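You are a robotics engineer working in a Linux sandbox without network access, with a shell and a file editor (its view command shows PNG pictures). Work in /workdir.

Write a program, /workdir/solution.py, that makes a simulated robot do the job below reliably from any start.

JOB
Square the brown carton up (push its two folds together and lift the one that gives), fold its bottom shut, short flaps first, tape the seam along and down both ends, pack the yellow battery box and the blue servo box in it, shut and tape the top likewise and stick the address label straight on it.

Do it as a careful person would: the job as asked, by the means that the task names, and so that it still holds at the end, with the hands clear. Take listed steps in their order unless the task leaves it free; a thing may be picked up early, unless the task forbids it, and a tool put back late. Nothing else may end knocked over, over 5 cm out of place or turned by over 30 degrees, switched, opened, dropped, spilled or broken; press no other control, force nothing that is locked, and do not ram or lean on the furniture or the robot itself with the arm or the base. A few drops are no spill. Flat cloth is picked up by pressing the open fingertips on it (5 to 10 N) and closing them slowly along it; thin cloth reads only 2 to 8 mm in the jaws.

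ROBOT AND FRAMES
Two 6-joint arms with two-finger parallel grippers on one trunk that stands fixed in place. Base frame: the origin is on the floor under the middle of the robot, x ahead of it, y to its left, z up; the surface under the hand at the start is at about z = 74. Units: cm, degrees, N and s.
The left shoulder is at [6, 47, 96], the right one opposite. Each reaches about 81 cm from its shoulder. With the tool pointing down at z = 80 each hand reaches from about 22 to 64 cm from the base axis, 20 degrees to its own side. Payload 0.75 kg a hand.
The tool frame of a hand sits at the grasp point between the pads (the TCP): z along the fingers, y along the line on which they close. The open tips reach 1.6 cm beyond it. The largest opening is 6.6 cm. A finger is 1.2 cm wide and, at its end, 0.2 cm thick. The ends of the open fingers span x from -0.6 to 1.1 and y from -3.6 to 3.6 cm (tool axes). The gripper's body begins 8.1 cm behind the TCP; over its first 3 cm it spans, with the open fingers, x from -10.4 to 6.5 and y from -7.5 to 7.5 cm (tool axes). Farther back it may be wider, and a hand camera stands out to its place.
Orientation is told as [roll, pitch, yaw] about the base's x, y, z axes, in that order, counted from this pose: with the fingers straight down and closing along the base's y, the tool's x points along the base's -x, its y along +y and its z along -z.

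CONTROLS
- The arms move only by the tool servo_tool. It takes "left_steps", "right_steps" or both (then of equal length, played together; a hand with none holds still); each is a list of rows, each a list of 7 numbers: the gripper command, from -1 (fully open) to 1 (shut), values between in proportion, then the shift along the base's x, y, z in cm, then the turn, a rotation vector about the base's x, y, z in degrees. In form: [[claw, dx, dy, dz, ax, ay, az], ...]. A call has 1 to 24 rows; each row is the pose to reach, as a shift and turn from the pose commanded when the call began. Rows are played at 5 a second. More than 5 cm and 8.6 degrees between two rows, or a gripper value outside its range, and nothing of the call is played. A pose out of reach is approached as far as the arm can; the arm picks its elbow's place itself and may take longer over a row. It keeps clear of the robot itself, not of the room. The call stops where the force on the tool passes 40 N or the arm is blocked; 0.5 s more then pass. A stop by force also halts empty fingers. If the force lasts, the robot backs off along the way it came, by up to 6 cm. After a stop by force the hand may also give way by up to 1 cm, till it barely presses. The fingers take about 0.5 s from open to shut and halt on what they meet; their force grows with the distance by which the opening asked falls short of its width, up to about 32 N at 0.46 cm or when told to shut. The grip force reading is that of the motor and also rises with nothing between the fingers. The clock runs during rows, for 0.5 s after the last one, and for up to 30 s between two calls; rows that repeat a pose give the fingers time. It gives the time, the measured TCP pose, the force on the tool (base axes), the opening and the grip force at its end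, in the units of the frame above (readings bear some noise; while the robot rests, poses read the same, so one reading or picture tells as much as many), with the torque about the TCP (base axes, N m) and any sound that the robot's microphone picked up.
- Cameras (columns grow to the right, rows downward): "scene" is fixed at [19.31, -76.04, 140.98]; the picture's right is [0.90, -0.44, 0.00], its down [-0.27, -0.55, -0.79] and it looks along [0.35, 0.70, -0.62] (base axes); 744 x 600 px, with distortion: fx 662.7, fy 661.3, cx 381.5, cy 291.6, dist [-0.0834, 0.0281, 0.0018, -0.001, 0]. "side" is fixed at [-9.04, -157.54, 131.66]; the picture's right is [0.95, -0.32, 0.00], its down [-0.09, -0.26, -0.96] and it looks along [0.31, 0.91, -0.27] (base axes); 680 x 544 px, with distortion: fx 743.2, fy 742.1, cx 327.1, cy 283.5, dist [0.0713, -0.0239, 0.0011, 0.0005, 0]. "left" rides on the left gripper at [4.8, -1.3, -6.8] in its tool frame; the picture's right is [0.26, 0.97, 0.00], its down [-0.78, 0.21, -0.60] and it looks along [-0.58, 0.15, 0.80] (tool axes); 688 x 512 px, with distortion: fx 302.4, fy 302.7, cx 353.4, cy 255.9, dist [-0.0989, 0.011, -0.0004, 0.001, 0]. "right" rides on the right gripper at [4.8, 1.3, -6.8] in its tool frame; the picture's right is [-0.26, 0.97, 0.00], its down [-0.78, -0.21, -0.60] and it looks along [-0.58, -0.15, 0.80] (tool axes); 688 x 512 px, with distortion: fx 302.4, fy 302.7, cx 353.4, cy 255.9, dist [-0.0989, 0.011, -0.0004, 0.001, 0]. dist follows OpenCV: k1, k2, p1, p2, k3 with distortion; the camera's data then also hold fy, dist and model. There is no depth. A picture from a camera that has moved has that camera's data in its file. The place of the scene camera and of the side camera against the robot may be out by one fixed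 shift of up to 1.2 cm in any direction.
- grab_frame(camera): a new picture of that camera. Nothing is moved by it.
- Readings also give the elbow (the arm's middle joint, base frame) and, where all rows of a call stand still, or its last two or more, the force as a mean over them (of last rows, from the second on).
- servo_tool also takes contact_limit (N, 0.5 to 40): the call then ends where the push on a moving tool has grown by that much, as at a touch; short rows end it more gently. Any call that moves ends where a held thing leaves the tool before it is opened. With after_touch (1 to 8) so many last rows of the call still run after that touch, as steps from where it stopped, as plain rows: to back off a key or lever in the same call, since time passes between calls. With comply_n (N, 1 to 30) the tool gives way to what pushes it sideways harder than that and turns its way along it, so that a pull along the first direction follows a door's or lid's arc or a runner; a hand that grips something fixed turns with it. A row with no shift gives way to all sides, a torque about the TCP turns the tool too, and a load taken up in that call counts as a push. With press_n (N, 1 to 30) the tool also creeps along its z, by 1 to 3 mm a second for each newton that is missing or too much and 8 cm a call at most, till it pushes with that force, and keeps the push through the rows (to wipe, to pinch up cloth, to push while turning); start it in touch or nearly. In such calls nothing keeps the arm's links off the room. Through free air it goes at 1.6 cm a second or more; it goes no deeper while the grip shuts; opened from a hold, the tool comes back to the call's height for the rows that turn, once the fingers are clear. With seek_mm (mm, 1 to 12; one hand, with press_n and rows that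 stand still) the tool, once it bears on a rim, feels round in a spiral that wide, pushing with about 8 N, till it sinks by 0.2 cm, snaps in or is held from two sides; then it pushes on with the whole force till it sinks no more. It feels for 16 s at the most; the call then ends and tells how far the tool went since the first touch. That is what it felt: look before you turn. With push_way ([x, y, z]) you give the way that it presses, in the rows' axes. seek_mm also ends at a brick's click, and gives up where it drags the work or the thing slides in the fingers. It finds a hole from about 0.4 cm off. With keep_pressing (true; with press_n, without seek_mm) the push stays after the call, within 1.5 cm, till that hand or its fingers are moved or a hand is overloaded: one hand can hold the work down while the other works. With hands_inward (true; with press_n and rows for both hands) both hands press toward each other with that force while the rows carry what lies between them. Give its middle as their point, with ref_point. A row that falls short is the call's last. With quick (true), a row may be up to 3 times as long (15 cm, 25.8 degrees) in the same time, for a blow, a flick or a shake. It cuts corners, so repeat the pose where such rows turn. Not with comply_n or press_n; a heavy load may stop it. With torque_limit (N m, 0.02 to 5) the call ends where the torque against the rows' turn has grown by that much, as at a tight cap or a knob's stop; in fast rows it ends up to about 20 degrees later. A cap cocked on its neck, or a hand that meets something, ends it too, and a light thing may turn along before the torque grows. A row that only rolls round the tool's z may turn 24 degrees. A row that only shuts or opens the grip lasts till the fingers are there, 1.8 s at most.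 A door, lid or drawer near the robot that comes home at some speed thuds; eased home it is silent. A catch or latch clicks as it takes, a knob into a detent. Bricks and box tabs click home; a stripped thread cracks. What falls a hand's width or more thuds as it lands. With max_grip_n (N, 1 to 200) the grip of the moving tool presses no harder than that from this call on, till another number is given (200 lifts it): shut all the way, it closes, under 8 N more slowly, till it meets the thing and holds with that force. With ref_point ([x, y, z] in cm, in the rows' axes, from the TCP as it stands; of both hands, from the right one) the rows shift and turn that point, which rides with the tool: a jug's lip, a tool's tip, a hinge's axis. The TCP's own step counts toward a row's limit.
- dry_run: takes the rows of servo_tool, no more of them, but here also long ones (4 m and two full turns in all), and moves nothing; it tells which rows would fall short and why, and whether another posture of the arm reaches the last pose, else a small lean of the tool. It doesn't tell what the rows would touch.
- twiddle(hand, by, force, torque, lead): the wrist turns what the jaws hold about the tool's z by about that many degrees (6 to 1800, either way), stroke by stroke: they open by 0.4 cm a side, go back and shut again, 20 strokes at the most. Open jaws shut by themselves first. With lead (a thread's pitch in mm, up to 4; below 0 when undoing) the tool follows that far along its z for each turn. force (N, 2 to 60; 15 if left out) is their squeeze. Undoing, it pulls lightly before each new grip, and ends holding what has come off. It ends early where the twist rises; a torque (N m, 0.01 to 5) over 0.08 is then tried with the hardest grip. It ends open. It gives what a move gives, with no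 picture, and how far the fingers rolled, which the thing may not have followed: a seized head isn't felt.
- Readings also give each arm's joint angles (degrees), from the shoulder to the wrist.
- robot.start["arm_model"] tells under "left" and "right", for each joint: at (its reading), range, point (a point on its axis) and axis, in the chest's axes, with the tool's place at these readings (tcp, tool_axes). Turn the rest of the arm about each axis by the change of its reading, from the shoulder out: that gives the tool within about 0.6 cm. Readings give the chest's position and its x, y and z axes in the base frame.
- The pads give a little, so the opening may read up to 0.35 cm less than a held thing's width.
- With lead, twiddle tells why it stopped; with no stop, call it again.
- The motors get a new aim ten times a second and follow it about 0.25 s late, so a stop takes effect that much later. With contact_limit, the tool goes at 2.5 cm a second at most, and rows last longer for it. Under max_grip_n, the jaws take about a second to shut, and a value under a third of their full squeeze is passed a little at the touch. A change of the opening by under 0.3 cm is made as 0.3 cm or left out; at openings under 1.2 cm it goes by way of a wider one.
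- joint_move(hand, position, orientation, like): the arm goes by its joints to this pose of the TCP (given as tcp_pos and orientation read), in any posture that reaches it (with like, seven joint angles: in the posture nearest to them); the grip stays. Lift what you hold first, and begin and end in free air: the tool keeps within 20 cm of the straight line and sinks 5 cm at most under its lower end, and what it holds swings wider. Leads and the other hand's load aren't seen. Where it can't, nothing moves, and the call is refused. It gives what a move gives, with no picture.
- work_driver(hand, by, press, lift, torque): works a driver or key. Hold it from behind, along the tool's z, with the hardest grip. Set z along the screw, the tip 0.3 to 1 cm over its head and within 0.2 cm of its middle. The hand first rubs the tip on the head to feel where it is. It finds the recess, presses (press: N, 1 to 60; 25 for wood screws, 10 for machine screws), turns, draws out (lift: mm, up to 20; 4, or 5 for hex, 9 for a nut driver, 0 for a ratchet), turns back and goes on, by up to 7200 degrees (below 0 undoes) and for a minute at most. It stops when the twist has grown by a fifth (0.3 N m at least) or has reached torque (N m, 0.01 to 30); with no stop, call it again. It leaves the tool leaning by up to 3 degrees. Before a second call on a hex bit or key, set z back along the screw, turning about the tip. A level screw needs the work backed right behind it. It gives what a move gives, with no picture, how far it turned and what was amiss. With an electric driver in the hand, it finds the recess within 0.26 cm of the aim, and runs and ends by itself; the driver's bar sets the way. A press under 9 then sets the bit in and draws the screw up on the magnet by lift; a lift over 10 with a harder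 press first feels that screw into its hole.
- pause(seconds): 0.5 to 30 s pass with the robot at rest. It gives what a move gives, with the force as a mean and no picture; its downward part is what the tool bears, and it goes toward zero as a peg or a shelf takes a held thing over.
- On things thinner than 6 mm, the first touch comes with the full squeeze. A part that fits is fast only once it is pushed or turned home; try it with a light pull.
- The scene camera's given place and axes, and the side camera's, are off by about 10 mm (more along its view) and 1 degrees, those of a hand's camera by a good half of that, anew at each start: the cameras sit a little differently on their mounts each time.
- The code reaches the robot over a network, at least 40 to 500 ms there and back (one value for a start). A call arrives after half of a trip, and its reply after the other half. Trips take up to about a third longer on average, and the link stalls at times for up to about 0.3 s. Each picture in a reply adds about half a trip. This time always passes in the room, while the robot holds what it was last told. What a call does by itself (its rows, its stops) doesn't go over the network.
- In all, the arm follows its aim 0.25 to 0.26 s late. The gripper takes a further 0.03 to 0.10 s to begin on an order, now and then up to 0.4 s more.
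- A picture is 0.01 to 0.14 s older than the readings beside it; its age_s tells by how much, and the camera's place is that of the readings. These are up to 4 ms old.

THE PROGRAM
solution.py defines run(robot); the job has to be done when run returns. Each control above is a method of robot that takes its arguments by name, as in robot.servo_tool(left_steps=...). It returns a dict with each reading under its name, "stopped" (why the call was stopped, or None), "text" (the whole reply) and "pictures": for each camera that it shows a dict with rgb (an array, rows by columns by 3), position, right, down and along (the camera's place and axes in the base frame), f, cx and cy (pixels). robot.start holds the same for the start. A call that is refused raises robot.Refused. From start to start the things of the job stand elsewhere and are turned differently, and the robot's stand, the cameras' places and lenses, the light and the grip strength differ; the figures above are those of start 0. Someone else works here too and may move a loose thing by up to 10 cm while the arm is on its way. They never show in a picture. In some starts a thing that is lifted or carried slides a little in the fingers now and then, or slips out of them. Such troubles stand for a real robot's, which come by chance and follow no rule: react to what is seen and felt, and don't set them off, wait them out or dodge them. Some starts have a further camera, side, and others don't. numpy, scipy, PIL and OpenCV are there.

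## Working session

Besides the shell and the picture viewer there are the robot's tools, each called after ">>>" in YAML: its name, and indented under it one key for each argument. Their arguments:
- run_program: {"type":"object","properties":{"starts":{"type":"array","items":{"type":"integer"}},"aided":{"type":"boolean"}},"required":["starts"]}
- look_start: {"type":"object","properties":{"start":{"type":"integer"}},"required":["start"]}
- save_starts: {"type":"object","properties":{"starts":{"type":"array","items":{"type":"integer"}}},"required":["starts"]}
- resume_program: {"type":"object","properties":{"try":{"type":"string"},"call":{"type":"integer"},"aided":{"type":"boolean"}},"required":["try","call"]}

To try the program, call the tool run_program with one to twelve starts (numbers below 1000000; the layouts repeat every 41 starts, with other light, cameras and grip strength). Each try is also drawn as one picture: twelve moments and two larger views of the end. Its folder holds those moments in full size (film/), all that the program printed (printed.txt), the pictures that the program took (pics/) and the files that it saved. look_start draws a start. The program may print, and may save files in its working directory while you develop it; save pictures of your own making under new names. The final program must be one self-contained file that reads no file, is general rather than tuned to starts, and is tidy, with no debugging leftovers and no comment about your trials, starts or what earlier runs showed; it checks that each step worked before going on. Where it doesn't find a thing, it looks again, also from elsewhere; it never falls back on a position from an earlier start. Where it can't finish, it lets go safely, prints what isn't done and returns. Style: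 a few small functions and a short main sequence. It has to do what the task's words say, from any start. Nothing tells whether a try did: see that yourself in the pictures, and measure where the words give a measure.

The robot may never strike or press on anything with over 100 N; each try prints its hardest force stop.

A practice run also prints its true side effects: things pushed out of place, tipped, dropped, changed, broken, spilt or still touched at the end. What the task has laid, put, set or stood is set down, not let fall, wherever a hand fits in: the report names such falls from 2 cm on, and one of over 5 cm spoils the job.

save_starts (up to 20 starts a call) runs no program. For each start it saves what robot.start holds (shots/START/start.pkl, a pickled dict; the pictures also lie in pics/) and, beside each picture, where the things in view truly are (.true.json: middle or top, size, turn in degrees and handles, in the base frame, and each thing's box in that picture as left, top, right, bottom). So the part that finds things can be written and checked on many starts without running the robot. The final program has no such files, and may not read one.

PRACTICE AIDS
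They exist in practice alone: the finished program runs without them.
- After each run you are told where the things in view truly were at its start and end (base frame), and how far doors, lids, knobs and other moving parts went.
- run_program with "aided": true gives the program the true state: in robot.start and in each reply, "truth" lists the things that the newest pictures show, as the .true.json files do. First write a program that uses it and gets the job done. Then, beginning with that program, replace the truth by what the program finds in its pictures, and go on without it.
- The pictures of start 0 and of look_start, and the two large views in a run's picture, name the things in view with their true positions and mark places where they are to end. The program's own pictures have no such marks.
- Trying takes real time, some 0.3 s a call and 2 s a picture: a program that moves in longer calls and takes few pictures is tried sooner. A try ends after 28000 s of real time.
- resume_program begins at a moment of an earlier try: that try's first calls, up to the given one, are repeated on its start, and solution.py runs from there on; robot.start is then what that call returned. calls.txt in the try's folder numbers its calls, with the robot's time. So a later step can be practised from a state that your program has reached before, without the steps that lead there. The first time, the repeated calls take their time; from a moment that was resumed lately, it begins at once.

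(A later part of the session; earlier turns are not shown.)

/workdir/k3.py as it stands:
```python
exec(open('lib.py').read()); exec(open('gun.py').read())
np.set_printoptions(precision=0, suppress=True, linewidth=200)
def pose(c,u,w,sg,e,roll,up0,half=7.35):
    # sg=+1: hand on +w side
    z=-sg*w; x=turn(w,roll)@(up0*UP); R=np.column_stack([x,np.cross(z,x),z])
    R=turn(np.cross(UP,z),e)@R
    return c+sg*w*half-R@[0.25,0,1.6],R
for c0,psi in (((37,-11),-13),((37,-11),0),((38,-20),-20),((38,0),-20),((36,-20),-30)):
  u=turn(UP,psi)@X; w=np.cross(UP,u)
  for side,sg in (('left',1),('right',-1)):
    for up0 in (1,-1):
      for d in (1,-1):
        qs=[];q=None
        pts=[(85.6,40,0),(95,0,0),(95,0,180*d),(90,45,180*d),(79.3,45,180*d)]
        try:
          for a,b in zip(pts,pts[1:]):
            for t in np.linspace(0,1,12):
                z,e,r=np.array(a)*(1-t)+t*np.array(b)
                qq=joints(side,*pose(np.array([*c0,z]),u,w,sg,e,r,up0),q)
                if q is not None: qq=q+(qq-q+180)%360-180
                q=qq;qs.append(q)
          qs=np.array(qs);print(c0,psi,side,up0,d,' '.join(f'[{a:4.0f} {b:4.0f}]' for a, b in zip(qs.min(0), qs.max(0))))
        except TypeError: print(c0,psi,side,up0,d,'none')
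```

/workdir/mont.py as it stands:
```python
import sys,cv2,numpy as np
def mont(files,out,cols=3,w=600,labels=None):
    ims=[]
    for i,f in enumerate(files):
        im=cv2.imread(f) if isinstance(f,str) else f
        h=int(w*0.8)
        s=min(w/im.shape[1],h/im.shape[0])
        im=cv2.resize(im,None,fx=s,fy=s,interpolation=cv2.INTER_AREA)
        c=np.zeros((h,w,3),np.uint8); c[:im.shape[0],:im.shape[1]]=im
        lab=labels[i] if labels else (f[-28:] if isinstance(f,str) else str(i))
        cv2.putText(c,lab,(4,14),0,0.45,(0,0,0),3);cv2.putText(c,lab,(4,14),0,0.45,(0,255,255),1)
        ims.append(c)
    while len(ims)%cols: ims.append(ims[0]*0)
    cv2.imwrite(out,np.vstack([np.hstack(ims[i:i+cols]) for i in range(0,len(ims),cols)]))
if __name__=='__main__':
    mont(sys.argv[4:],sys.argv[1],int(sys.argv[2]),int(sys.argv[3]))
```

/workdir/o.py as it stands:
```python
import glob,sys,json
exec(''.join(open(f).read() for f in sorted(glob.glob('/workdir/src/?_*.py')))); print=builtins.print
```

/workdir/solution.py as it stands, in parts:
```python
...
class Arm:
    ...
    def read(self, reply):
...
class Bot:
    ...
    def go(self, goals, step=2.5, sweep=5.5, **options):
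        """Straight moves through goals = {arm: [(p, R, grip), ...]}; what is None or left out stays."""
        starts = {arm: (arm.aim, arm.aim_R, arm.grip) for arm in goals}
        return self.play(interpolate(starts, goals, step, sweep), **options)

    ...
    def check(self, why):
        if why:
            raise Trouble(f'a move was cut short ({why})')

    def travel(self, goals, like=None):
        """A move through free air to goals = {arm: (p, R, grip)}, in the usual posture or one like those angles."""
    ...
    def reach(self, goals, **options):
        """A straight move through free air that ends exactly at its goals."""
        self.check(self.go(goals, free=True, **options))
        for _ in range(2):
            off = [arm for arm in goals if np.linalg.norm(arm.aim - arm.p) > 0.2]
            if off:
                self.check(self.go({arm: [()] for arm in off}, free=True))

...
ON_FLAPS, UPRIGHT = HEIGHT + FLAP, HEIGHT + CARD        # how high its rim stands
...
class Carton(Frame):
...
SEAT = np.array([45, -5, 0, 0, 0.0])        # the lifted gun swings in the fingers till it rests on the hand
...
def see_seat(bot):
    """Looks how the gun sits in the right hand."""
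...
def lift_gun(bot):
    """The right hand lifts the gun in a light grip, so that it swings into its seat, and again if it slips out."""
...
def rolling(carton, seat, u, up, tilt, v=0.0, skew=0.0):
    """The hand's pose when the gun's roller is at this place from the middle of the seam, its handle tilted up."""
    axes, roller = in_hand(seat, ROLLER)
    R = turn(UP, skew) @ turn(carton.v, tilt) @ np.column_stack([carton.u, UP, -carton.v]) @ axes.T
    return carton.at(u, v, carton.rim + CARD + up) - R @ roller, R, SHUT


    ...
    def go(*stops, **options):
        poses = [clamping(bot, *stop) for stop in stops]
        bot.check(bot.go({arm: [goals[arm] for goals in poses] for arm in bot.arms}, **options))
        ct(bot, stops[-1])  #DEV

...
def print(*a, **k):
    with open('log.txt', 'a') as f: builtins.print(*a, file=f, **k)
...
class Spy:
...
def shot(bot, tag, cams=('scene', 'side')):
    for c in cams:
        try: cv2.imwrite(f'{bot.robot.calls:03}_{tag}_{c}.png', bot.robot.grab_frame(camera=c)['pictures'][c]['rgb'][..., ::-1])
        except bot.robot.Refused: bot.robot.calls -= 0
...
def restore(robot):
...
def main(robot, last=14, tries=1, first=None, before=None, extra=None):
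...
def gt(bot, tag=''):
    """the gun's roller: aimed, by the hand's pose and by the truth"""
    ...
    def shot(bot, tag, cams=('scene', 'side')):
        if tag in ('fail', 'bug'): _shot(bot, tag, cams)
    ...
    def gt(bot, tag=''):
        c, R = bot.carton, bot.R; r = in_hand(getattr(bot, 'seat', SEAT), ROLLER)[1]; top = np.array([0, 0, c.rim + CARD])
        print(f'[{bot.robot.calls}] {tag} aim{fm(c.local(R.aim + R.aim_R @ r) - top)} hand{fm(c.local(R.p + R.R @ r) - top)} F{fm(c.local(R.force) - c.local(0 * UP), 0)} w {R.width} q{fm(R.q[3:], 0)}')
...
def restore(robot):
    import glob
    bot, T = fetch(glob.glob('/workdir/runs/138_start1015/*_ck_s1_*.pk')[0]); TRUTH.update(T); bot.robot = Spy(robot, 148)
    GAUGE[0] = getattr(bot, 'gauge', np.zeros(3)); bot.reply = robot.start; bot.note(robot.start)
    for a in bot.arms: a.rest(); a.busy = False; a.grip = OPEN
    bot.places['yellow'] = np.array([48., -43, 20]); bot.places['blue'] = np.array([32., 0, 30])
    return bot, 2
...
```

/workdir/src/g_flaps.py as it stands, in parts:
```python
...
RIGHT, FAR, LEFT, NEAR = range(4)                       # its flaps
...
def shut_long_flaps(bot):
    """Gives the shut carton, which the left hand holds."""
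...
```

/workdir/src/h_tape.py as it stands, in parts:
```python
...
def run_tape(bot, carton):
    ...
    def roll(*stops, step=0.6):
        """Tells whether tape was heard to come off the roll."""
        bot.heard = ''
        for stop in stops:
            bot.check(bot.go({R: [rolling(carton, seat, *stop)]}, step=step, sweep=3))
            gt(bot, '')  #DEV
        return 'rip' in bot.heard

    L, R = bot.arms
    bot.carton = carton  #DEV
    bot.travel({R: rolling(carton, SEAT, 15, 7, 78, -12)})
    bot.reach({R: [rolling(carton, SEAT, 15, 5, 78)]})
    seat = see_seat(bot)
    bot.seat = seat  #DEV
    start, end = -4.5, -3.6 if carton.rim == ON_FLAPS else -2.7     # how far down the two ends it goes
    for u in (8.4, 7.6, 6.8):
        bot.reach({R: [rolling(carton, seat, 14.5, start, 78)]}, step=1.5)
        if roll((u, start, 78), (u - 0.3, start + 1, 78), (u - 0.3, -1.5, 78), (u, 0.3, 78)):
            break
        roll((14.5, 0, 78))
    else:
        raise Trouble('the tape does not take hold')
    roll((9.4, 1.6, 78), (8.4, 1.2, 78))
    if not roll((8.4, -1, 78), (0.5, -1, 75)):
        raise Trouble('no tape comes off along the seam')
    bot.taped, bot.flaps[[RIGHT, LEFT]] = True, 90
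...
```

```bash
cd /workdir && cat t13.py && ls runs | tail -40 | tr '\n' ' ' && cat e.py && cat b.sh && sed -n 1,200p src/z_dev.py
```

```text
import glob, re, sys, numpy as np
for d in sorted(glob.glob('runs/' + sys.argv[1] + '_*')):
    t = open(d + '/log.txt').read(); out = []
    for seg in re.findall(r'seat \[.*?tape \[.*?\] \[.*?\]', t, re.S):
        rip = {k: v.count('rip') for k, v in re.findall(r'!\[(\d+)\]\s+heard: (.*)', seg)}; rows = re.findall(r'\[(\d+)\]\s+aim\((.*?)\) hand\((.*?)\) F\((.*?)\)', seg)
        legs = re.findall(r'float64\((.*?)\)', seg)[-2:]
        i = next((k for k, r in enumerate(rows) if r[1].startswith('-11.5')), None)
        if i is None: continue
        j = next(k for k, r in enumerate(rows) if k > i and r[1].startswith('-14'))
        pat = lambda rs: ''.join(str(rip.get(r[0], '.')) for r in rs)
        seat = [float(x) for x in seg[6:seg.index(']')].split()]
        h = rows[0][2].split(); n = rows[j - 1][2].split()
        out.append(f"{seat[0]:.0f},{seat[1]:3.0f} {pat(rows[:6])} {h[0]},{h[2]} F{rows[0][3].split()[0]:>2} {pat(rows[i - 1:j + 1]):7} {n[0]},{n[2]} {'/'.join(legs)}")
    print(d[-3:], ' | '.join(out))
129_start257 129_start258 129_start259 129_start260 130_start261 130_start262 130_start263 130_start264 130_start265 130_start266 130_start267 130_start268 131_start1007 131_start1008 131_start1009 131_start1010 131_start1011 131_start1012 131_start1013 131_start1014 132_start1015 132_start1016 132_start1017 132_start1018 132_start1019 132_start1020 132_start1021 132_start1022 133_start1015 134_start1015 135_start1015 136_start1022 137_start1015 137_start270 137_start283 137_start292 138_start1015 138_start283 138_start292 139_start1015 def run(robot):
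    main(robot, last=14, tries=4)
#!/bin/bash
cd /workdir; cat src/[a-y]_*.py src/z_dev.py "$@" > solution.py; python3 -c "import solution"

# ---------------------------------------------------------------- development helpers
import pickle, os, builtins, time, traceback, io
np.set_printoptions(precision=2, suppress=True, linewidth=200)
def print(*a, **k):
    with open('log.txt', 'a') as f: builtins.print(*a, file=f, **k)
TRUTH = {}
class Spy:
    def __init__(s, robot, calls=0):
        s.r, s.calls, s.start, s.Refused = robot, calls, robot.start, robot.Refused; s.see(robot.start); s.time = 0
    def see(s, r):
        for t in r.get('truth') or []: TRUTH[t['name'].replace('brown carton ', '')] = dict(t, call=s.calls)
    def __getattr__(s, name):
        def f(**kw):
            s.calls += 1; r = getattr(s.r, name)(**kw); s.see(r); s.time = r.get('time_s', s.time)
            more = [l[:160] for l in r['text'].split('\n') if 'heard' in l or 'reach' in l or 'left the' in l or 'slid' in l]
            if r.get('stopped') or more: print(f'    ![{s.calls}]', (r.get('stopped') or '')[:90], *more)
            return r
        return f
def _plain(o, memo):
    """program objects as plain data"""
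    if isinstance(o, Spy): return None
    if type(o).__name__ in ('Arm', 'Bot', 'View', 'Job', 'Carton', 'Thing', 'Frame'):
        if id(o) not in memo:
            memo[id(o)] = d = {'__c': type(o).__name__}
            d.update({k: _plain(v, memo) for k, v in o.__dict__.items() if k not in ('cache', 'reply')})
        return memo[id(o)]
    if isinstance(o, dict): return {k: _plain(v, memo) for k, v in o.items()}
    if isinstance(o, (list, tuple)): return type(o)(_plain(v, memo) for v in o)
    return o
def _alive(o, memo):
    if isinstance(o, dict) and '__c' in o:
        if id(o) not in memo:
            memo[id(o)] = x = object.__new__(globals()[o['__c']])
            x.__dict__.update({k: _alive(v, memo) for k, v in o.items() if k != '__c'}); x.cache = {}
        return memo[id(o)]
    if isinstance(o, dict): return {k: _alive(v, memo) for k, v in o.items()}
    if isinstance(o, (list, tuple)): return type(o)(_alive(v, memo) for v in o)
    return o
def keep(tag, what):
    k = len([f for f in os.listdir('.') if f.endswith('.pk')])
    pickle.dump((_plain(what, {}), TRUTH), open(f'{k:02}_{tag}.pk', 'wb'))
def fetch(path):
    what, truth = pickle.load(open(path, 'rb')); return _alive(what, {}), truth
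def shot(bot, tag, cams=('scene', 'side')):
    for c in cams:
        try: cv2.imwrite(f'{bot.robot.calls:03}_{tag}_{c}.png', bot.robot.grab_frame(camera=c)['pictures'][c]['rgb'][..., ::-1])
        except bot.robot.Refused: bot.robot.calls -= 0
def draw(v, faces, im=None):
    im = v.rgb[..., ::-1].copy() if im is None else im
    for f in faces:
        for a, b in zip(f, np.roll(f, -1, 0)):
            P = a + np.linspace(0, 1, max(2, int(np.linalg.norm(b - a) * 2)))[:, None] * (b - a)
            for u in v.project(P)[~hidden(v.p, P, faces)]: cv2.circle(im, tuple(np.round(u * 8).astype(int)), 6, (0, 160, 0), -1, cv2.LINE_AA, 3)
    return im
def tpose(name, T=None):
    t = (T or TRUTH).get(name); return None if t is None else np.array([*t['centre'][:2], t['yaw']])
NAMES = {'carton': 'brown carton', 'gun': 'red tape gun', 'label': 'address label', 'yellow': 'yellow battery box', 'blue': 'blue servo box'}
GAUGE = [np.zeros(3)]
def mapped(p):
    g = GAUGE[0]; p = np.array(p, float); return point((turn(UP, g[2]) @ point(p, 0))[:2] + g[:2], p[2])
def gauge(bot):
    for t in [t for t in bot.robot.start.get('truth') or [] if t['name'] in NAMES.values()]:
        d = np.subtract(TRUTH[t['name'].replace('brown carton ', '')]['centre'], t['centre'])
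        if np.linalg.norm(d) > 0.5: print('MOVED early', t['name'], d)
    ns = [n for n in NAMES if bot.places[n] is not None and NAMES[n] in TRUTH]
    def res(g):
        GAUGE[0] = g; return np.concatenate([(mapped(TRUTH[NAMES[n]]['centre']) - bot.places[n])[:2] for n in ns])
    if ns:
        r = least_squares(res, np.zeros(3), loss='soft_l1', f_scale=0.3); GAUGE[0] = bot.gauge = r.x; print('gauge', r.x, ns, r.fun)
def versus(name, pose, was):
    t = TRUTH.get(NAMES[name])
    if was is not None and np.linalg.norm((pose - was)[:2]) > 2: print('MOVED?', name, was, pose)
    if t: print('   seen', name, pose, 'err', (pose - mapped(t['centre']))[:2], round(wrap(pose[2] - t['yaw'] - GAUGE[0][2], 180), 1), 'z', t['centre'][2])
def fm(v, n=1): return '(' + ' '.join(f'{x:.{n}f}' for x in v) + ')'
def tr(bot, tag=''):
    s = f'[{bot.robot.calls}] {tag}'; F = Frame(bot.places.get('carton', (0, 0, 0)))
    for a in bot.arms:
        if a.p[2] < 99 and abs(a.p[1]) < 40: s += f' {a.side[0].upper()}{fm(F.local(a.p))} lag{fm(F.local(a.aim) - F.local(a.p))} F{fm(F.local(a.force) - F.local(0 * UP), 0)}'
    for n, t in sorted(TRUTH.items()):
        if 'now' in t and abs(t['now']) > 0.9 and n not in ('back wall', 'right wall') and not (getattr(bot, 'rim', 0) == UPRIGHT and 'top' not in n): s += f' {"".join(w[0] for w in n.split())}={t["now"]:.0f}'
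    t = TRUTH.get('brown carton')
    if t: s += f' C{fm(mapped(t["centre"]))} {t["yaw"] + GAUGE[0][2]:.0f} t{t.get("tilt")}'
    print(s)
def glob_(p):
    import glob; return sorted(glob.glob(p))[-1]
STEP = [0]
def ck(bot, tag):
    if tag == 'mid': tag = f's{STEP[0] - 1}'
    bot.pause(); bot.calls = bot.robot.calls; keep(f'ck_{tag}_T{bot.robot.time:.1f}', bot); print('CKPT', tag, 'call', bot.calls, 'time', bot.robot.time)
def failed(bot):
    print('FAILED at', [l.split('line ')[-1].replace(', in', '') for l in traceback.format_exc().split('\n') if 'line ' in l][1:]); tr(bot); shot(bot, 'fail', ('scene', 'side', 'left', 'right'))
OLD = dict(take_stock=0, park_gun=1, park_boxes=2, squeeze2=3, standup=4, shorts2=5, gun_down=6, over=6, placed_up=7, blue=9, top_shorts=10, top_turned=10)
def restore(robot):
    if robot.start['time_s'] < 1: return Bot(Spy(robot)), 0
    import glob
    c = [(abs(float(f.split('_T')[-1][:-3]) - robot.start['time_s']), f) for f in glob.glob('/workdir/runs/*/*_ck_*_T*.pk')]
    def miss(f): return sum(np.abs(a.q - np.delete(robot.start[a.side + '_joint angles'], 2)).sum() for a in fetch(f)[0].arms)
    path = min([f for d, f in sorted(c)[:6]], key=miss); print('from', path, robot.start['time_s'], miss(path))
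    bot, T = fetch(path); TRUTH.update(T); bot.robot = Spy(robot, bot.calls); GAUGE[0] = getattr(bot, 'gauge', np.zeros(3)); bot.reply = robot.start
    for k, v in dict(edge=26, heard='', taped=False, corner=2, flaps=np.zeros(4), rim=None).items():
        if not hasattr(bot, k): setattr(bot, k, v)
    if miss(path) > 1:
        bot.note(robot.start)
        for a in bot.arms: a.rest(); a.busy = False; a.grip = OPEN if a.width > 3 else SHUT
    tag = path.split('_ck_')[1].split('_T')[0]
    return bot, (OLD[tag] if tag in OLD else int(tag[1:])) + 1
def main(robot, last=14, tries=1, first=None, before=None, extra=None):
    bot, k0 = restore(robot)
    if before: before(bot)
    for k in range(k0 if first is None else first, last + 1):
        STEP[0] = k; print('==', k, STEPS[k][0], f'(t={bot.robot.time:.0f})')
        try:
            if not attempt(bot, STEPS[k][1], tries): print('GAVE UP'); return
        except Exception: print('BUG', traceback.format_exc()); shot(bot, 'bug'); return
        ck(bot, f's{k}')
    if extra:
        try: extra(bot)
        except Exception: print('BUG', traceback.format_exc()); tr(bot); shot(bot, 'bug', ('scene', 'side', 'left', 'right'))
    print('END')
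def peek(bot, tag=''):
    """fresh truth"""
    bot.robot.grab_frame(camera='scene'); tr(bot, tag)
def gt(bot, tag=''):
    """the gun's roller: aimed, by the hand's pose and by the truth"""
    bot.robot.grab_frame(camera='scene'); c, R = bot.carton, bot.R
    t = TRUTH['red tape gun']; A, r = in_hand(getattr(bot, 'seat', SEAT), ROLLER); top = np.array([0, 0, c.rim + CARD]); G0 = R.R @ A
    def res(x):
        G = spin(x) @ G0; return np.r_[(G @ [-9.33, -1.66, 0] - mapped(t['handles'][0]) + mapped(t['centre'])) / 0.07, (np.degrees(np.arccos(G[2, 2])) - t['tilt']) / 0.4, wrap(bearing(G[:, 0]) - t['yaw'] - GAUGE[0][2]) * np.hypot(*G[:2, 0]) / 0.4, x / 5]
    x = least_squares(res, np.zeros(3)).x; true = mapped(t['centre']) + spin(x) @ G0 @ (ROLLER * [1, 1, 0])
    walls = [TRUTH[n] for n in ('left wall', 'right wall')]
    print(f'[{bot.robot.calls}] {tag} aim{fm(c.local(R.aim + R.aim_R @ r) - top)} hand{fm(c.local(R.p + R.R @ r) - top)} true{fm(c.local(true) - top)} rot{fm(G0.T @ x, 0)} F{fm(c.local(R.force) - c.local(0 * UP), 0)} w {R.width} q{fm(R.q[3:], 0)} C{fm(c.local(mapped(np.mean([w["centre"] for w in walls], 0)))[:2])} {wrap(TRUTH["brown carton"]["yaw"] + GAUGE[0][2] - c.pose[2], 180):.0f}',
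          *[f'{TRUTH[n]["now"]:.0f}' for n in sorted(TRUTH) if n.startswith(('front', 'back')) and 'flap' in n])
def ct(bot, stop):
    bot.robot.grab_frame(camera='scene'); F = stop[0]; w = [mapped(TRUTH[n]['centre']) for n in ('brown carton', 'back wall', 'left wall', 'right wall')]
    print(f'[{bot.robot.calls}]', fm(stop[1:]), *[f'{a.side[0]} lag{fm(F.local(a.aim) - F.local(a.p))} rot{fm(rotvec(a.aim_R @ a.R.T), 0)} F{a.force @ F.v:.0f} q{fm(a.q[3:], 0)}' for a in bot.arms], 'C', fm(F.local(np.mean(w, 0))), 'ends', fm(F.local(w[3]) - F.local(w[2])), 'sides', fm(F.local(w[1]) - F.local(w[0])))
def bt(bot, colour, tag):
    peek(bot, tag); t = TRUTH[NAMES[colour]]; print('      box', fm(bot.carton.local(mapped(t['centre']))), round(wrap(t['yaw'] + GAUGE[0][2] - bot.carton.pose[2] - 90, 180)), t.get('tilt'), 'age', bot.robot.calls - t['call'])
def lt(bot, tag, cams=('scene',)):
    shot(bot, tag, cams); t = TRUTH['address label']; L = bot.L
    print(f'[{bot.robot.calls}] {tag} L{fm(L.p)} lag{fm(L.aim - L.p)} F{fm(L.force, 0)} w {L.width} q{fm(L.q, 0)} label{fm(mapped(t["centre"]))} {t["yaw"] + GAUGE[0][2]:.1f} t{t.get("tilt")} age {bot.robot.calls - t["call"]}', {k: v for k, v in t.items() if k not in ('centre', 'yaw', 'tilt', 'call', 'name', 'box')})
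LITE = True     # no calls of its own, so that the robot does just what the final program does
if LITE:
    _shot = shot
    def shot(bot, tag, cams=('scene', 'side')):
        if tag in ('fail', 'bug'): _shot(bot, tag, cams)
    def peek(bot, tag=''): tr(bot, tag)
    def gt(bot, tag=''):
        c, R = bot.carton, bot.R; r = in_hand(getattr(bot, 'seat', SEAT), ROLLER)[1]; top = np.array([0, 0, c.rim + CARD])
        print(f'[{bot.robot.calls}] {tag} aim{fm(c.local(R.aim + R.aim_R @ r) - top)} hand{fm(c.local(R.p + R.R @ r) - top)} F{fm(c.local(R.force) - c.local(0 * UP), 0)} w {R.width} q{fm(R.q[3:], 0)}')
    def ct(bot, stop): tr(bot, fm(stop[1:]))
    def bt(bot, colour, tag): tr(bot, tag)
    def lt(bot, tag, cams=None): tr(bot, tag)
    def ck(bot, tag):
        if tag == 'mid': tag = f's{STEP[0] - 1}'
        bot.calls = bot.robot.calls; keep(f'ck_{tag}_T{bot.robot.time:.1f}', bot); print('CKPT', tag, 'call', bot.calls, 'time', bot.robot.time)
```

```bash
cd /workdir && python3 t13.py '1[23][089]' 2>&1 | tail -26
```

```text
244 47, -5 111... 10.7,-4.5 F13 ..1.1.  -10.4,-3.8 6.5/6.2 | 47, -4 1.1... 10.5,-4.4 F12 ..1.1.  -10.4,-2.8 8.0/8.0
245 49, -1 1.1... 10.5,-4.4 F13 ..1.1.  -10.4,-3.7 6.5/6.2 | 50,  0 1.11.. 10.5,-4.0 F12 ..1...  -10.2,-2.5 8.0/8.0
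249 47, -0 ..1... 10.3,-4.7 F11 ....1... -9.6,-3.7 4.5/6.7 | 47, -1 1..... 10.1,-4.5 F10 ...1.2. -9.4,-2.9 8.0/8.0
250 45, -9 .1.... 10.4,-4.1 F11 ..1.1.  -10.1,-3.3 4.2/6.7 | 44, -9 1.1... 10.3,-4.4 F11 ..1.1.  -10.0,-2.7 8.0/8.0
251 51,  0 1.1... 10.5,-4.3 F11 ..1.1.  -10.3,-3.9 4.5/6.5 | 46, -5 1.1... 9.9,-4.3 F10 ...1.2. -9.7,-2.8 8.0/8.0
252 49, -0 1.1... 11.0,-4.6 F15 ..1.1.  -10.3,-3.9 6.5/6.5 | 49, -0 1.1... 10.8,-4.2 F13 ..1...  -10.3,-2.7 8.0/8.0
253 47, -1 ..1... 10.3,-5.0 F12 ...1... -9.7,-3.7 4.5/6.7 | 47, -4 1..... 10.2,-4.2 F10 ..1.1.  -9.8,-2.5 8.0/8.0
254 50, -0 ..11.. 10.4,-5.1 F12 .1....... -9.4,-4.0 4.2/4.5 | 48, -1 1.11.. 10.6,-4.5 F13 ..1..1  -10.5,-2.9 8.0/8.0
255 48, -0 1.1... 10.7,-5.0 F13 ...1... -9.4,-3.6 6.5/6.5 | 47, -1 1.1... 10.3,-4.2 F11 ...1.1. -9.6,-2.5 8.0/8.0
256 54, -2 .11... 10.9,-5.2 F15 .1....... -9.5,-3.8 4.5/2.5 | 47, -3 .11..1 10.6,-5.0 F13 ..11..  -10.7,-3.7 6.5/6.5 | 47, -2 1.1... 10.6,-4.5 F13 ..1...  -10.5,-2.9 8.0/8.0
257 47, -3 ..1... 10.7,-5.1 F13 ..1.1.  -10.1,-3.8 4.7/6.5 | 48, -1 1.1... 10.6,-4.4 F11 ..1...  -10.3,-3.0 8.0/4.7
258 50, -0 ..1... 10.8,-5.1 F15 ..1.1.  -10.6,-3.8 4.5/6.5 | 49, -0 1.1... 10.6,-4.3 F13 ..1...  -10.4,-2.8 8.0/4.7
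259 49, -0 ..1... 10.4,-4.8 F11 ...1.1. -9.5,-3.3 4.5/6.5 | 50,  0 1.1... 10.3,-4.3 F10 ...1.1. -9.7,-2.8 8.0/8.0
260 48, -0 ..1... 10.8,-5.1 F14 ..1.1.  -10.3,-3.9 4.5/6.7 | 47, -4 1.1... 10.5,-4.6 F11 ..1.1.  -10.1,-2.8 8.0/8.0
261 49, -0 1.1.1. 10.5,-4.1 F11 ..1.1.  -10.1,-3.5 6.5/6.2 | 49, -1 1.1... 10.4,-4.4 F13 ..1.1.  -10.3,-2.8 8.0/8.0
262 49, -0 ..1... 10.1,-4.5 F11 .....1... -9.1,-3.8 4.2/6.5 | 48, -1 1.1... 10.2,-4.1 F11 ...1.2. -9.4,-2.7 8.0/8.0
263 45, -9 ..1... 10.4,-4.3 F11 ...1.1. -9.7,-3.7 4.2/6.5 | 42, -8 1.11.. 10.4,-4.2 F10 ..1.1.  -10.4,-3.0 8.0/8.0
264 47, -3 1111.. 10.8,-4.5 F14 ..1.1.  -10.2,-3.6 6.5/6.5 | 46, -5 1.1... 10.6,-4.3 F11 .11.1.  -9.9,-2.6 8.0/8.0
265 47, -4 1.1... 10.8,-4.2 F13 ..1.1.  -10.0,-3.3 4.5/6.5 | 49, -1 1.1... 10.8,-4.1 F12 ..1.1.  -10.2,-2.7 8.0/8.0
266 49,  0 1.1... 10.5,-4.5 F13 ..1.1.  -10.5,-3.9 6.5/6.5 | 48, -1 1.1... 10.5,-4.1 F12 .11...  -10.3,-2.6 8.0/8.0
267 50, -0 ..1... 10.8,-4.5 F13 ..1.1.  -10.4,-4.0 4.5/6.5 | 48, -2 1.11.. 10.6,-4.3 F12 ..1.1.  -10.3,-2.9 8.0/8.0
268 46, -4 ..1... 10.0,-4.3 F11 ......1.. -9.0,-3.5 4.2/6.5 | 47, -3 ...... 10.1,-4.4 F10 ...1... -9.4,-2.6 8.0/4.7
015 
283 
292 
015 
```

```bash
cd /workdir && for s in 267 262; do grep -n "CKPT" runs/130_start$s/log.txt | head -9 | tail -4; grep -A9 "seat \[" runs/130_start$s/log.txt | head -9 | cut -c1-170; done; sed -n 1,400p src/a_base.py | grep -n "def " | head -70
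```

```text
70:CKPT s2 call 273 time 608.7
73:CKPT s3 call 284 time 637.2
82:CKPT s4 call 312 time 704.8
96:CKPT s4 call 346 time 789.6
   seat [49.85 -0.19  0.05  0.08 -0.11] 0.99
[433]  aim(8.4 -0.0 -4.5) hand(10.8 -0.7 -4.5) F(13 8 -2) w 2.18 q(19 43 -52)
[434]  aim(8.1 0.0 -3.5) hand(10.2 -0.8 -3.7) F(8 1 -10) w 2.22 q(18 45 -51)
    ![435]  heard: rip
[435]  aim(8.1 0.0 -1.5) hand(10.1 -0.7 -1.6) F(6 1 -9) w 2.22 q(17 49 -49)
[436]  aim(8.4 -0.0 0.3) hand(9.7 -0.5 0.4) F(-2 -5 -6) w 2.22 q(17 52 -47)
[437]  aim(9.4 0.0 1.6) hand(9.6 -0.1 1.7) F(-6 -7 -9) w 2.18 q(18 56 -46)
[438]  aim(8.4 -0.0 1.2) hand(8.6 0.2 1.5) F(6 6 2) w 2.18 q(17 54 -45)
    ![439]  heard: rip
60:CKPT s2 call 231 time 577.9
70:CKPT s2 call 261 time 663.7
73:CKPT s3 call 272 time 696.6
86:CKPT s4 call 302 time 779.4
   seat [49.47 -0.35  0.01  0.13 -0.14] 1.07
[425]  aim(8.4 0.0 -4.5) hand(10.1 -0.7 -4.5) F(11 6 -2) w 2.31 q(21 44 -50)
[426]  aim(8.1 0.0 -3.5) hand(9.8 -0.8 -3.4) F(7 1 -8) w 2.31 q(20 46 -48)
    ![427]  heard: rip
[427]  aim(8.1 0.0 -1.5) hand(9.8 -0.7 -1.5) F(6 -0 -9) w 2.31 q(19 49 -47)
[428]  aim(8.4 0.0 0.3) hand(9.2 -0.4 0.5) F(-2 -4 -8) w 2.31 q(19 53 -45)
[429]  aim(9.4 0.0 1.6) hand(9.5 -0.2 1.6) F(-6 -6 -8) w 2.18 q(19 56 -44)
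[430]  aim(8.4 0.0 1.2) hand(8.5 -0.0 1.3) F(5 7 1) w 2.18 q(19 54 -43)
    ![431]  heard: rip
37:def unit(v):
42:def spin(vector):
47:def turn(axis, angle):
51:def rotvec(R):
55:def wrap(angle, period=360):
59:def heading(angle):
63:def bearing(v):
67:def point(xy, z):
71:def tool(z, y):
78:def slant(way, dip):
83:def hand_points(p, R, opening=OPEN):
90:def extent(R, opening, way):
96:def cos(angle):
100:def sin(angle):
107:    def __init__(self, pose):
111:    def at(self, u, v, height):
114:    def local(self, points):
123:    def __init__(self, side):
132:    def forward(self, q):
139:    def wrist(self, p, R):
143:    def joints(self, p, R, near=None):
159:    def slack(self, p, R):
164:    def ease(self, poses, q=None):
174:    def easier(self, p, R):
178:    def arc(self, end, n):
188:    def true_pose(self, q, p, R, offset):
193:    def read(self, reply):
202:    def rest(self):
208:    def trim(self):
214:    def commands(self, path):
227:    def rows(self, commands):
235:def interpolate(starts, goals, step, sweep):
257:    def __init__(self, robot):
270:    def note(self, reply):
276:    def pause(self, seconds=0.5):
279:    def play(self, paths, free=False, **options):
297:    def recover(self, stopped, moving):
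305:    def go(self, goals, step=2.5, sweep=5.5, **options):
310:    def move(self, arm, p=None, R=None, grip=None, **options):
313:    def check(self, why):
317:    def travel(self, goals, like=None):
329:    def bend_wrist(self, arm, end):
344:    def reach(self, goals, **options):
352:    def bear(self, arm, force):
362:    def sink(self, arm, p, most, give):
370:    def land(self, arm, p, most=1.3):
376:    def feel(self, arm, p):
382:    def grip(self, arm, opening, force=200):
```

```bash
cd /workdir && for s in 267 262 268 263; do grep "CKPT s5" runs/130_start$s/log.txt | tr '\n' ' '; echo; done
cat > e_leg.py <<'E'
def probe(bot):
    bot.flaps[[RIGHT, LEFT]] = 89
    carton = shut_long_flaps(bot)
    lift_gun(bot)
    L, R = bot.arms
    bot.carton = carton
    bot.travel({R: rolling(carton, SEAT, 15, 7, 78, -12)})
    bot.reach({R: [rolling(carton, SEAT, 15, 5, 78)]})
    seat = bot.seat = see_seat(bot)
    bot.reach({R: [rolling(carton, seat, 14.5, -4.5, 78)]}, step=1.5)
    gt(bot, 'before')
    for stop in ((8.4, -4.5, 78), (8.4, -4.5, 78), (7.6, -4.5, 78), (7.6, -5.4, 78), (7.6, -4.5, 78), (7.6, -4.5, 86), (7.6, -3.5, 86)):
        bot.heard = ''
        bot.check(bot.go({R: [rolling(carton, seat, *stop)]}, step=0.6, sweep=3))
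        heard = 'rip' in bot.heard
        gt(bot, f'{heard}')
        if stop == (8.4, -4.5, 78): shot(bot, 'press', ('scene', 'right'))
        if heard: break

def run(robot):
    bot, k = restore(robot)
    try: probe(bot)
    except Exception: print('BUG', traceback.format_exc())
E
./b.sh e_leg.py && sed -i 's/^LITE = True/LITE = False/' solution.py && grep -n "def shut_long_flaps" -A32 src/g_flaps.py
```

```text
CKPT s5 call 357 time 817.4 CKPT s5 call 411 time 953.0 
CKPT s5 call 348 time 904.1 CKPT s5 call 401 time 1058.8 
CKPT s5 call 335 time 857.6 CKPT s5 call 392 time 1009.0 
CKPT s5 call 333 time 785.9 CKPT s5 call 391 time 926.9 
288:def shut_long_flaps(bot):
289-    """Gives the shut carton, which the left hand holds."""
290-    carton = see_standing(bot)
291-    if bot.L.busy: return carton  #DEV
292-    if bot.taped:
293-        hold_flaps(bot, carton, 70)
294-    else:
295-        fold_long_flaps(bot, place_carton(bot, carton, LONG_WAY) if carton.flaps[RIGHT] < 20 else carton)
296-        bot.flaps[[RIGHT, LEFT]] = 89
297-    carton = see_standing(bot)
298-    if min(carton.flaps[[RIGHT, LEFT]]) < 75:
299-        raise Trouble('the long flaps are not shut')
300-    return carton
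```

>>> resume_program:
  try: "130_start267"
  call: 411
  aided: true

```text
start 267: the program ran to its end; ended at 1027 s after 43 calls; force stops 0; side effects: parcel back bottom is still touched; parcel front bottom is still touched; parcel gun is still touched; picture: runs/140_start267/film.png
truly, at the start (base frame, cm): brown carton middle [41.4, -5.5, 74.2], turned -52.0 degrees; yellow battery box middle [45.2, 17.9, 75.7], turned -90.0 degrees; brown carton inside top [38.3, -8.0, 81.3], turned -52.0 degrees; blue servo box middle [32.9, 15.3, 75.4], turned 44.0 degrees; address label middle [55.2, 18.6, 81.5], turned -86.0 degrees; brown carton left bottom flap middle [33.4, -8.0, 74.8], turned to 0.0 degrees (shut 90.0, open 0.0); brown carton front bottom flap middle [35.0, -10.6, 74.2], turned to 0.0 degrees (shut 90.0, open 0.0); brown carton left wall middle [39.5, -3.2, 74.8], turned to 2.0 degrees (shut 90.0, open 0.0); brown carton left top flap middle [45.6, 1.6, 74.8], turned to 0.0 degrees (shut 90.0, open 0.0); brown carton back bottom flap middle [43.7, -21.5, 75.1], turned to 0.0 degrees (shut 90.0, open 0.0); brown carton front top flap middle [47.8, -0.5, 74.2], turned to 0.0 degrees (shut 90.0, open 0.0); brown carton back wall middle [50.1, -16.5, 75.1], turned to 178.0 degrees (shut 90.0, open 0.0); brown carton right bottom flap middle [45.9, -23.7, 74.4], turned to -0.0 degrees (shut 90.0, open 0.0); brown carton right wall middle [51.9, -18.9, 74.4], turned to 2.0 degrees (shut 90.0, open 0.0); brown carton back top flap middle [56.4, -11.5, 75.1], turned to 0.0 degrees (shut 90.0, open 0.0); brown carton right top flap middle [58.0, -14.1, 74.4], turned to -0.0 degrees (shut 90.0, open 0.0)
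truly, at the end (base frame, cm): brown carton middle [33.4, -19.1, 85.6], turned -19.0 degrees; yellow battery box middle [48.1, -42.7, 75.7], turned -160.0 degrees; brown carton inside top [35.7, -12.3, 89.6], turned -19.0 degrees; blue servo box middle [35.1, -43.2, 75.4], turned 86.0 degrees; address label middle [55.2, 18.6, 81.5], turned -86.0 degrees; brown carton left bottom flap middle [29.6, -10.3, 88.9], turned to 105.5 degrees (shut 90.0, open 0.0); brown carton front bottom flap middle [34.6, -15.8, 90.1], turned to 90.8 degrees (shut 90.0, open 0.0); brown carton back bottom flap middle [37.5, -9.1, 90.2], turned to 89.4 degrees (shut 90.0, open 0.0); brown carton left wall middle [26.4, -9.0, 85.6], turned to 87.7 degrees (shut 90.0, open 0.0); red tape gun middle [48.5, -17.3, 100.7], turned -23.0 degrees; brown carton back wall middle [38.6, -5.7, 85.6], turned to 92.3 degrees (shut 90.0, open 0.0); brown carton right bottom flap middle [42.3, -14.5, 89.5], turned to 94.6 degrees (shut 90.0, open 0.0); brown carton left top flap middle [26.4, -9.0, 77.9], turned to 0.3 degrees (shut 90.0, open 0.0); brown carton right wall middle [45.6, -15.8, 85.6], turned to 87.7 degrees (shut 90.0, open 0.0); brown carton front top flap middle [33.5, -18.8, 77.5], turned to 5.1 degrees (shut 90.0, open 0.0); brown carton back top flap middle [38.7, -5.6, 77.5], turned to -1.6 degrees (shut 90.0, open 0.0)
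truly, parts that move: brown carton left bottom flap turns from 90 (shut) to 0 (open) degrees: 0 at the start, 0 to 171.4 on the way, 105.5 at the end; brown carton front bottom flap turns from 90 (shut) to 0 (open) degrees: 0 at the start, -1.4 to 90.8 on the way, 90.8 at the end; brown carton left wall turns from 90 (shut) to 0 (open) degrees: 2 at the start, 2 to 135 on the way, 87.7 at the end; brown carton left top flap turns from 90 (shut) to 0 (open) degrees: 0 at the start, 0 to 0.3 on the way, 0.3 at the end; brown carton back bottom flap turns from 90 (shut) to 0 (open) degrees: 0 at the start, -49.3 to 90.5 on the way, 89.4 at the end; brown carton front top flap turns from 90 (shut) to 0 (open) degrees: 0 at the start, 0 to 5.1 on the way, 5.1 at the end; brown carton back wall turns from 90 (shut) to 0 (open) degrees: 178 at the start, 45 to 178 on the way, 92.3 at the end; brown carton right bottom flap turns from 90 (shut) to 0 (open) degrees: -0 at the start, -1.3 to 169.6 on the way, 94.6 at the end
```

```bash
cd /workdir && cut -c1-220 runs/140_start267/log.txt | tail -22; ls runs/140_start267 | head -30
```

```text
from /workdir/runs/130_start267/27_ck_s5_T953.0.pk 953.0 0.0
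   standing [ 36.54 -12.62 -20.98  87.15  94.63 104.32  90.3  104.28] 0.82
[419] seen L(-4.3 -1.1 16.5) lag(-0.4 0.5 -3.5) F(-1 2 20) bbf=89 fbf=91 ftf=3 lbf=106 lw=87 rbf=94 C(33.7 -19.1 85.6) -21 t90
   fits [ 45.07 -57.75   1.96] 1.01 [1.01 0.49 1.01 1.01]
   seen gun [ 45.07 -57.75   1.96] err [0.02 0.06] -0.1 z 76.9
   fits [ 45.07 -57.97   1.54] 1.02 [1.02 1.02]
   came down [ 0.04  0.1  -0.04] [ 1.2 -0.3  2.8]
   seat [48.5  -0.78  0.06  0.15  0.08] 0.99
[438] before aim(14.5 -0.0 -4.5) hand(14.3 -0.0 -4.6) true(14.4 0.4 -4.9) rot(0 -0 1) F(1 0 -1) w 2.18 q(26 46 -58) C(-0.0 0.1) 0 89 -1 91 3
[440] False aim(8.4 -0.0 -4.5) hand(10.7 -0.7 -4.5) true(11.9 -0.3 -4.7) rot(1 -0 4) F(13 9 -3) w 2.18 q(20 41 -52) C(-0.1 -0.0) 0 89 -1 91 4
[444] False aim(8.4 -0.0 -4.5) hand(10.6 -0.7 -4.4) true(11.8 -0.3 -4.7) rot(1 -0 4) F(13 8 -4) w 2.18 q(20 41 -52) C(-0.1 -0.0) 0 89 -1 91 4
[448] False aim(7.6 -0.0 -4.5) hand(10.2 -0.8 -4.4) true(11.8 -0.5 -4.6) rot(1 -0 5) F(14 8 -4) w 2.26 q(19 41 -51) C(-0.1 -0.1) 0 89 -2 91 4
[450] False aim(7.6 -0.0 -5.4) hand(10.0 -0.6 -5.0) true(11.7 -0.2 -5.2) rot(3 -0 5) F(9 4 4) w 2.26 q(20 39 -51) C(-0.2 0.0) 2 89 -2 91 5
[452] False aim(7.6 -0.0 -4.5) hand(9.7 -0.6 -4.3) true(11.6 -0.1 -4.5) rot(2 0 6) F(9 1 -10) w 2.26 q(20 41 -51) C(-0.3 -0.0) 2 89 -2 91 5
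    ![453]  heard: rip
[454] True aim(7.6 -0.0 -4.5) hand(9.4 -0.5 -4.3) true(11.3 -0.0 -4.7) rot(3 -0 6) F(-1 -6 -6) w 2.26 q(28 49 -56) C(-0.3 -0.0) 2 89 -2 91 5
00_look.pk
01_look.pk
02_hang.pk
440_press_scene.png
441_press_right.png
444_press_scene.png
445_press_right.png
calls.txt
film
film.png
log.txt
pics
printed.txt
solution.py
```

```bash
cd /workdir && python3 mont.py v/a.png 2 700 runs/140_start267/444_press_scene.png runs/140_start267/445_press_right.png; cat mock.py | head -60
```

```text
"""kinematic mock: perfect tracking; records joint slack, wrist pitch and joint speed per source line"""
exec(open('/workdir/o.py').read())
import inspect
def _no(*a, **k): pass
peek = tr = gt = ct = bt = lt = shot = keep = ck = versus = _no
_print = print
print = _no
class FakeRobot:
    calls = 0
    class Refused(Exception): pass
class Mock(Bot):
    def __init__(s, label=(60, 15, -90)):
        s.robot = FakeRobot(); s.places = dict(label=np.array(label, float), gun=np.array([45, -58, 0.]), yellow=np.array([48, -43, 20.]), blue=np.array([35, -43, 85.]), home=np.array([45, -40, 0.]))
        s.parking = {k: tuple(s.places[k]) for k in ('gun', 'yellow', 'blue')}
        s.corner, s.flaps, s.rim, s.taped, s.heard, s.rec = 2, np.zeros(4), None, False, '', []
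        s.L, s.R = s.arms = Arm('left'), Arm('right')
        for a in s.arms: s.put(a, np.array(ASIDE[a.side], float), DOWN)
    def put(s, a, p, R):
        a.p = a.aim = p; a.R = a.aim_R = R; a.q = a.last = a.joints(p, R); a.force = np.zeros(3); a.width = OPEN; a.reading = (a.q, p, R)
    def pause(s, *a): pass
    def bend_wrist(s, arm, end):
        A = arm.arc(end, 30); b = A[:, 4] * np.sign(end[4]); q = A[b >= min(10, b[-1])][0]; s.put(arm, *arm.forward(q)); arm.q = q; s.hops = getattr(s, 'hops', 0) + 1
    def play(s, paths, **o):
        where = [f'{f.function}:{f.lineno}' for f in inspect.stack(0)[1:6] if f.function not in ('go', 'move', 'reach', 'travel', 'land', 'feel', 'bear', 'grip', 'come_down', 'let_go', 'rise', 'pinch')][0]
        free = any(f.function == 'travel' for f in inspect.stack(0)[1:3])
        for a, path in paths.items():
            for p, R, g in interpolate({a: (a.aim, a.aim_R, a.grip)}, {a: path}, 0.5, 1.5)[a] if not free else path:
                q = a.joints(p, R, a.q)
                if q is None: s.rec.append((where, a.side[0], -99, 99, 0, a.q, 0)); raise Trouble('beyond reach ' + where)
                sl = np.minimum(q - JOINT_MIN, JOINT_MAX - q); w = np.linalg.norm(p - 21.6 * R[:, 2] - a.shoulder)
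                H = hand_points(p, R); guard = np.maximum(H[:, 0] - 17, H[:, 2] - 83).min()
                s.rec.append((where, a.side[0], sl.min(), 99 if free else abs(q[4]), 0 if free else np.abs(q - a.q).max(), q, guard)); a.q = q
            a.p = a.aim = p; a.R = a.aim_R = R; a.grip = g
        s.heard = 'rip'
    def bear(s, arm, force): s.move(arm, arm.aim - UP); arm.p = arm.p + UP
    def land(s, arm, p, most=1): s.reach({arm: [(p + 1.6 * UP,), (p - 0.5 * UP,)]}); return np.zeros(3)
    def grip(s, arm, opening, force=200): arm.grip = opening; return 0.3
def confirm(bot, arm, shape, frame, leeway=0): return frame
def see_seat(bot): return SEAT
def report(name, cases, limit=(7, 14, 8)):
    """cases: (tag, function of a fresh mock)"""
    worst = {}
    for tag, f in cases:
        b = Mock()
        try: f(b)
        except Trouble as t: worst.setdefault(('TROUBLE ' + str(t), ''), [(-99, tag, 0), (99, tag, 0), (0, tag, 0), (99, tag, 0), 0])[4] += 1
        for where, side, sl, q5, step, q, guard in b.rec:
            w = worst.setdefault((where, side), [(99,), (99,), (0,), (99,), 0])
            if sl < w[0][0]: w[0] = (sl, tag, q)
            if q5 < w[1][0]: w[1] = (q5, tag, q)
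            if step > w[2][0]: w[2] = (step, tag, q)
            if guard < w[3][0]: w[3] = (guard, tag, q)
    _print('##', name)
    for (where, side), w in worst.items():
        if where.startswith('TROUBLE'): _print('  ', where, w[4], w[0][1]); continue
        out = [f'{n} {x[0]:.0f} @{x[1]} q{fm(x[2], 0)}' for n, x, bad in zip(('slack', 'q5', 'step', 'guard'), w, (w[0][0] < limit[0], w[1][0] < limit[1], w[2][0] > limit[2], w[3][0] < 2.5)) if bad]
        if out: _print('  ', where, side, ' | '.join(out[:2]))
def corners(mid, tol):
    return [np.array(mid, float) + np.array(k) * tol for k in itertools.product((-1, 1), repeat=3)]
```

View /workdir/v/a.png

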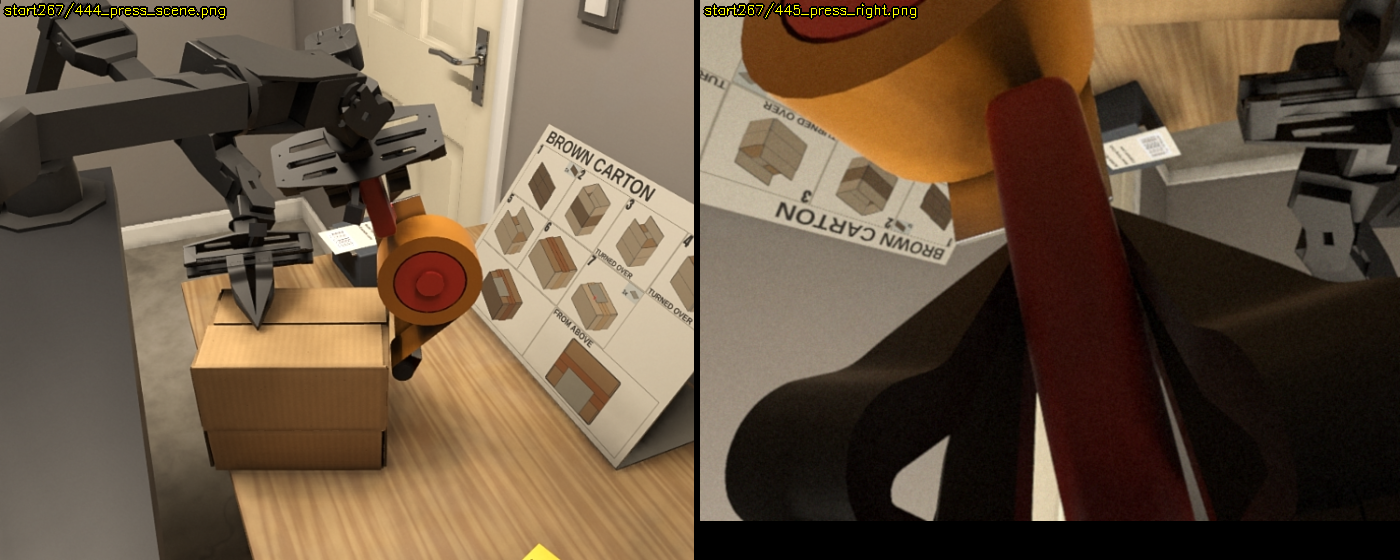

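```bash
cd /workdir && cp -r src old/src_v2 && python3 - <<'E'
p='src/h_tape.py'; s=open(p).read()
old="if roll((u, start, 78), (u - 0.3, start + 1, 78), (u - 0.3, -1.5, 78), (u, 0.3, 78)):"
new="if roll((u, start, 85), (u - 0.3, start + 1, 85), (u - 0.3, -1.5, 81), (u, 0.3, 78)):"
assert old in s; s=s.replace(old,new)
old="-3.6 if carton.rim == ON_FLAPS else -2.7 "; new="-3.6 if carton.rim == ON_FLAPS else -3.3 "
assert old in s; s=s.replace(old,new)
open(p,'w').write(s)
E
cat > e_leg2.py <<'E'
def run(robot):
    main(robot, last=6, tries=1)
E
./b.sh e_leg2.py && sed -i 's/^LITE = True/LITE = False/' solution.py
cat > t14.py <<'E'
exec(open('/workdir/mock.py').read())
import inspect
print(inspect.signature(Standing) if 'Standing' in globals() else [n for n in globals() if n[0].isupper() and isinstance(globals()[n], type)])
E
grep -n "run_tape" k2.py k3.py t*.py | head -5
```

```text
(no output)
```

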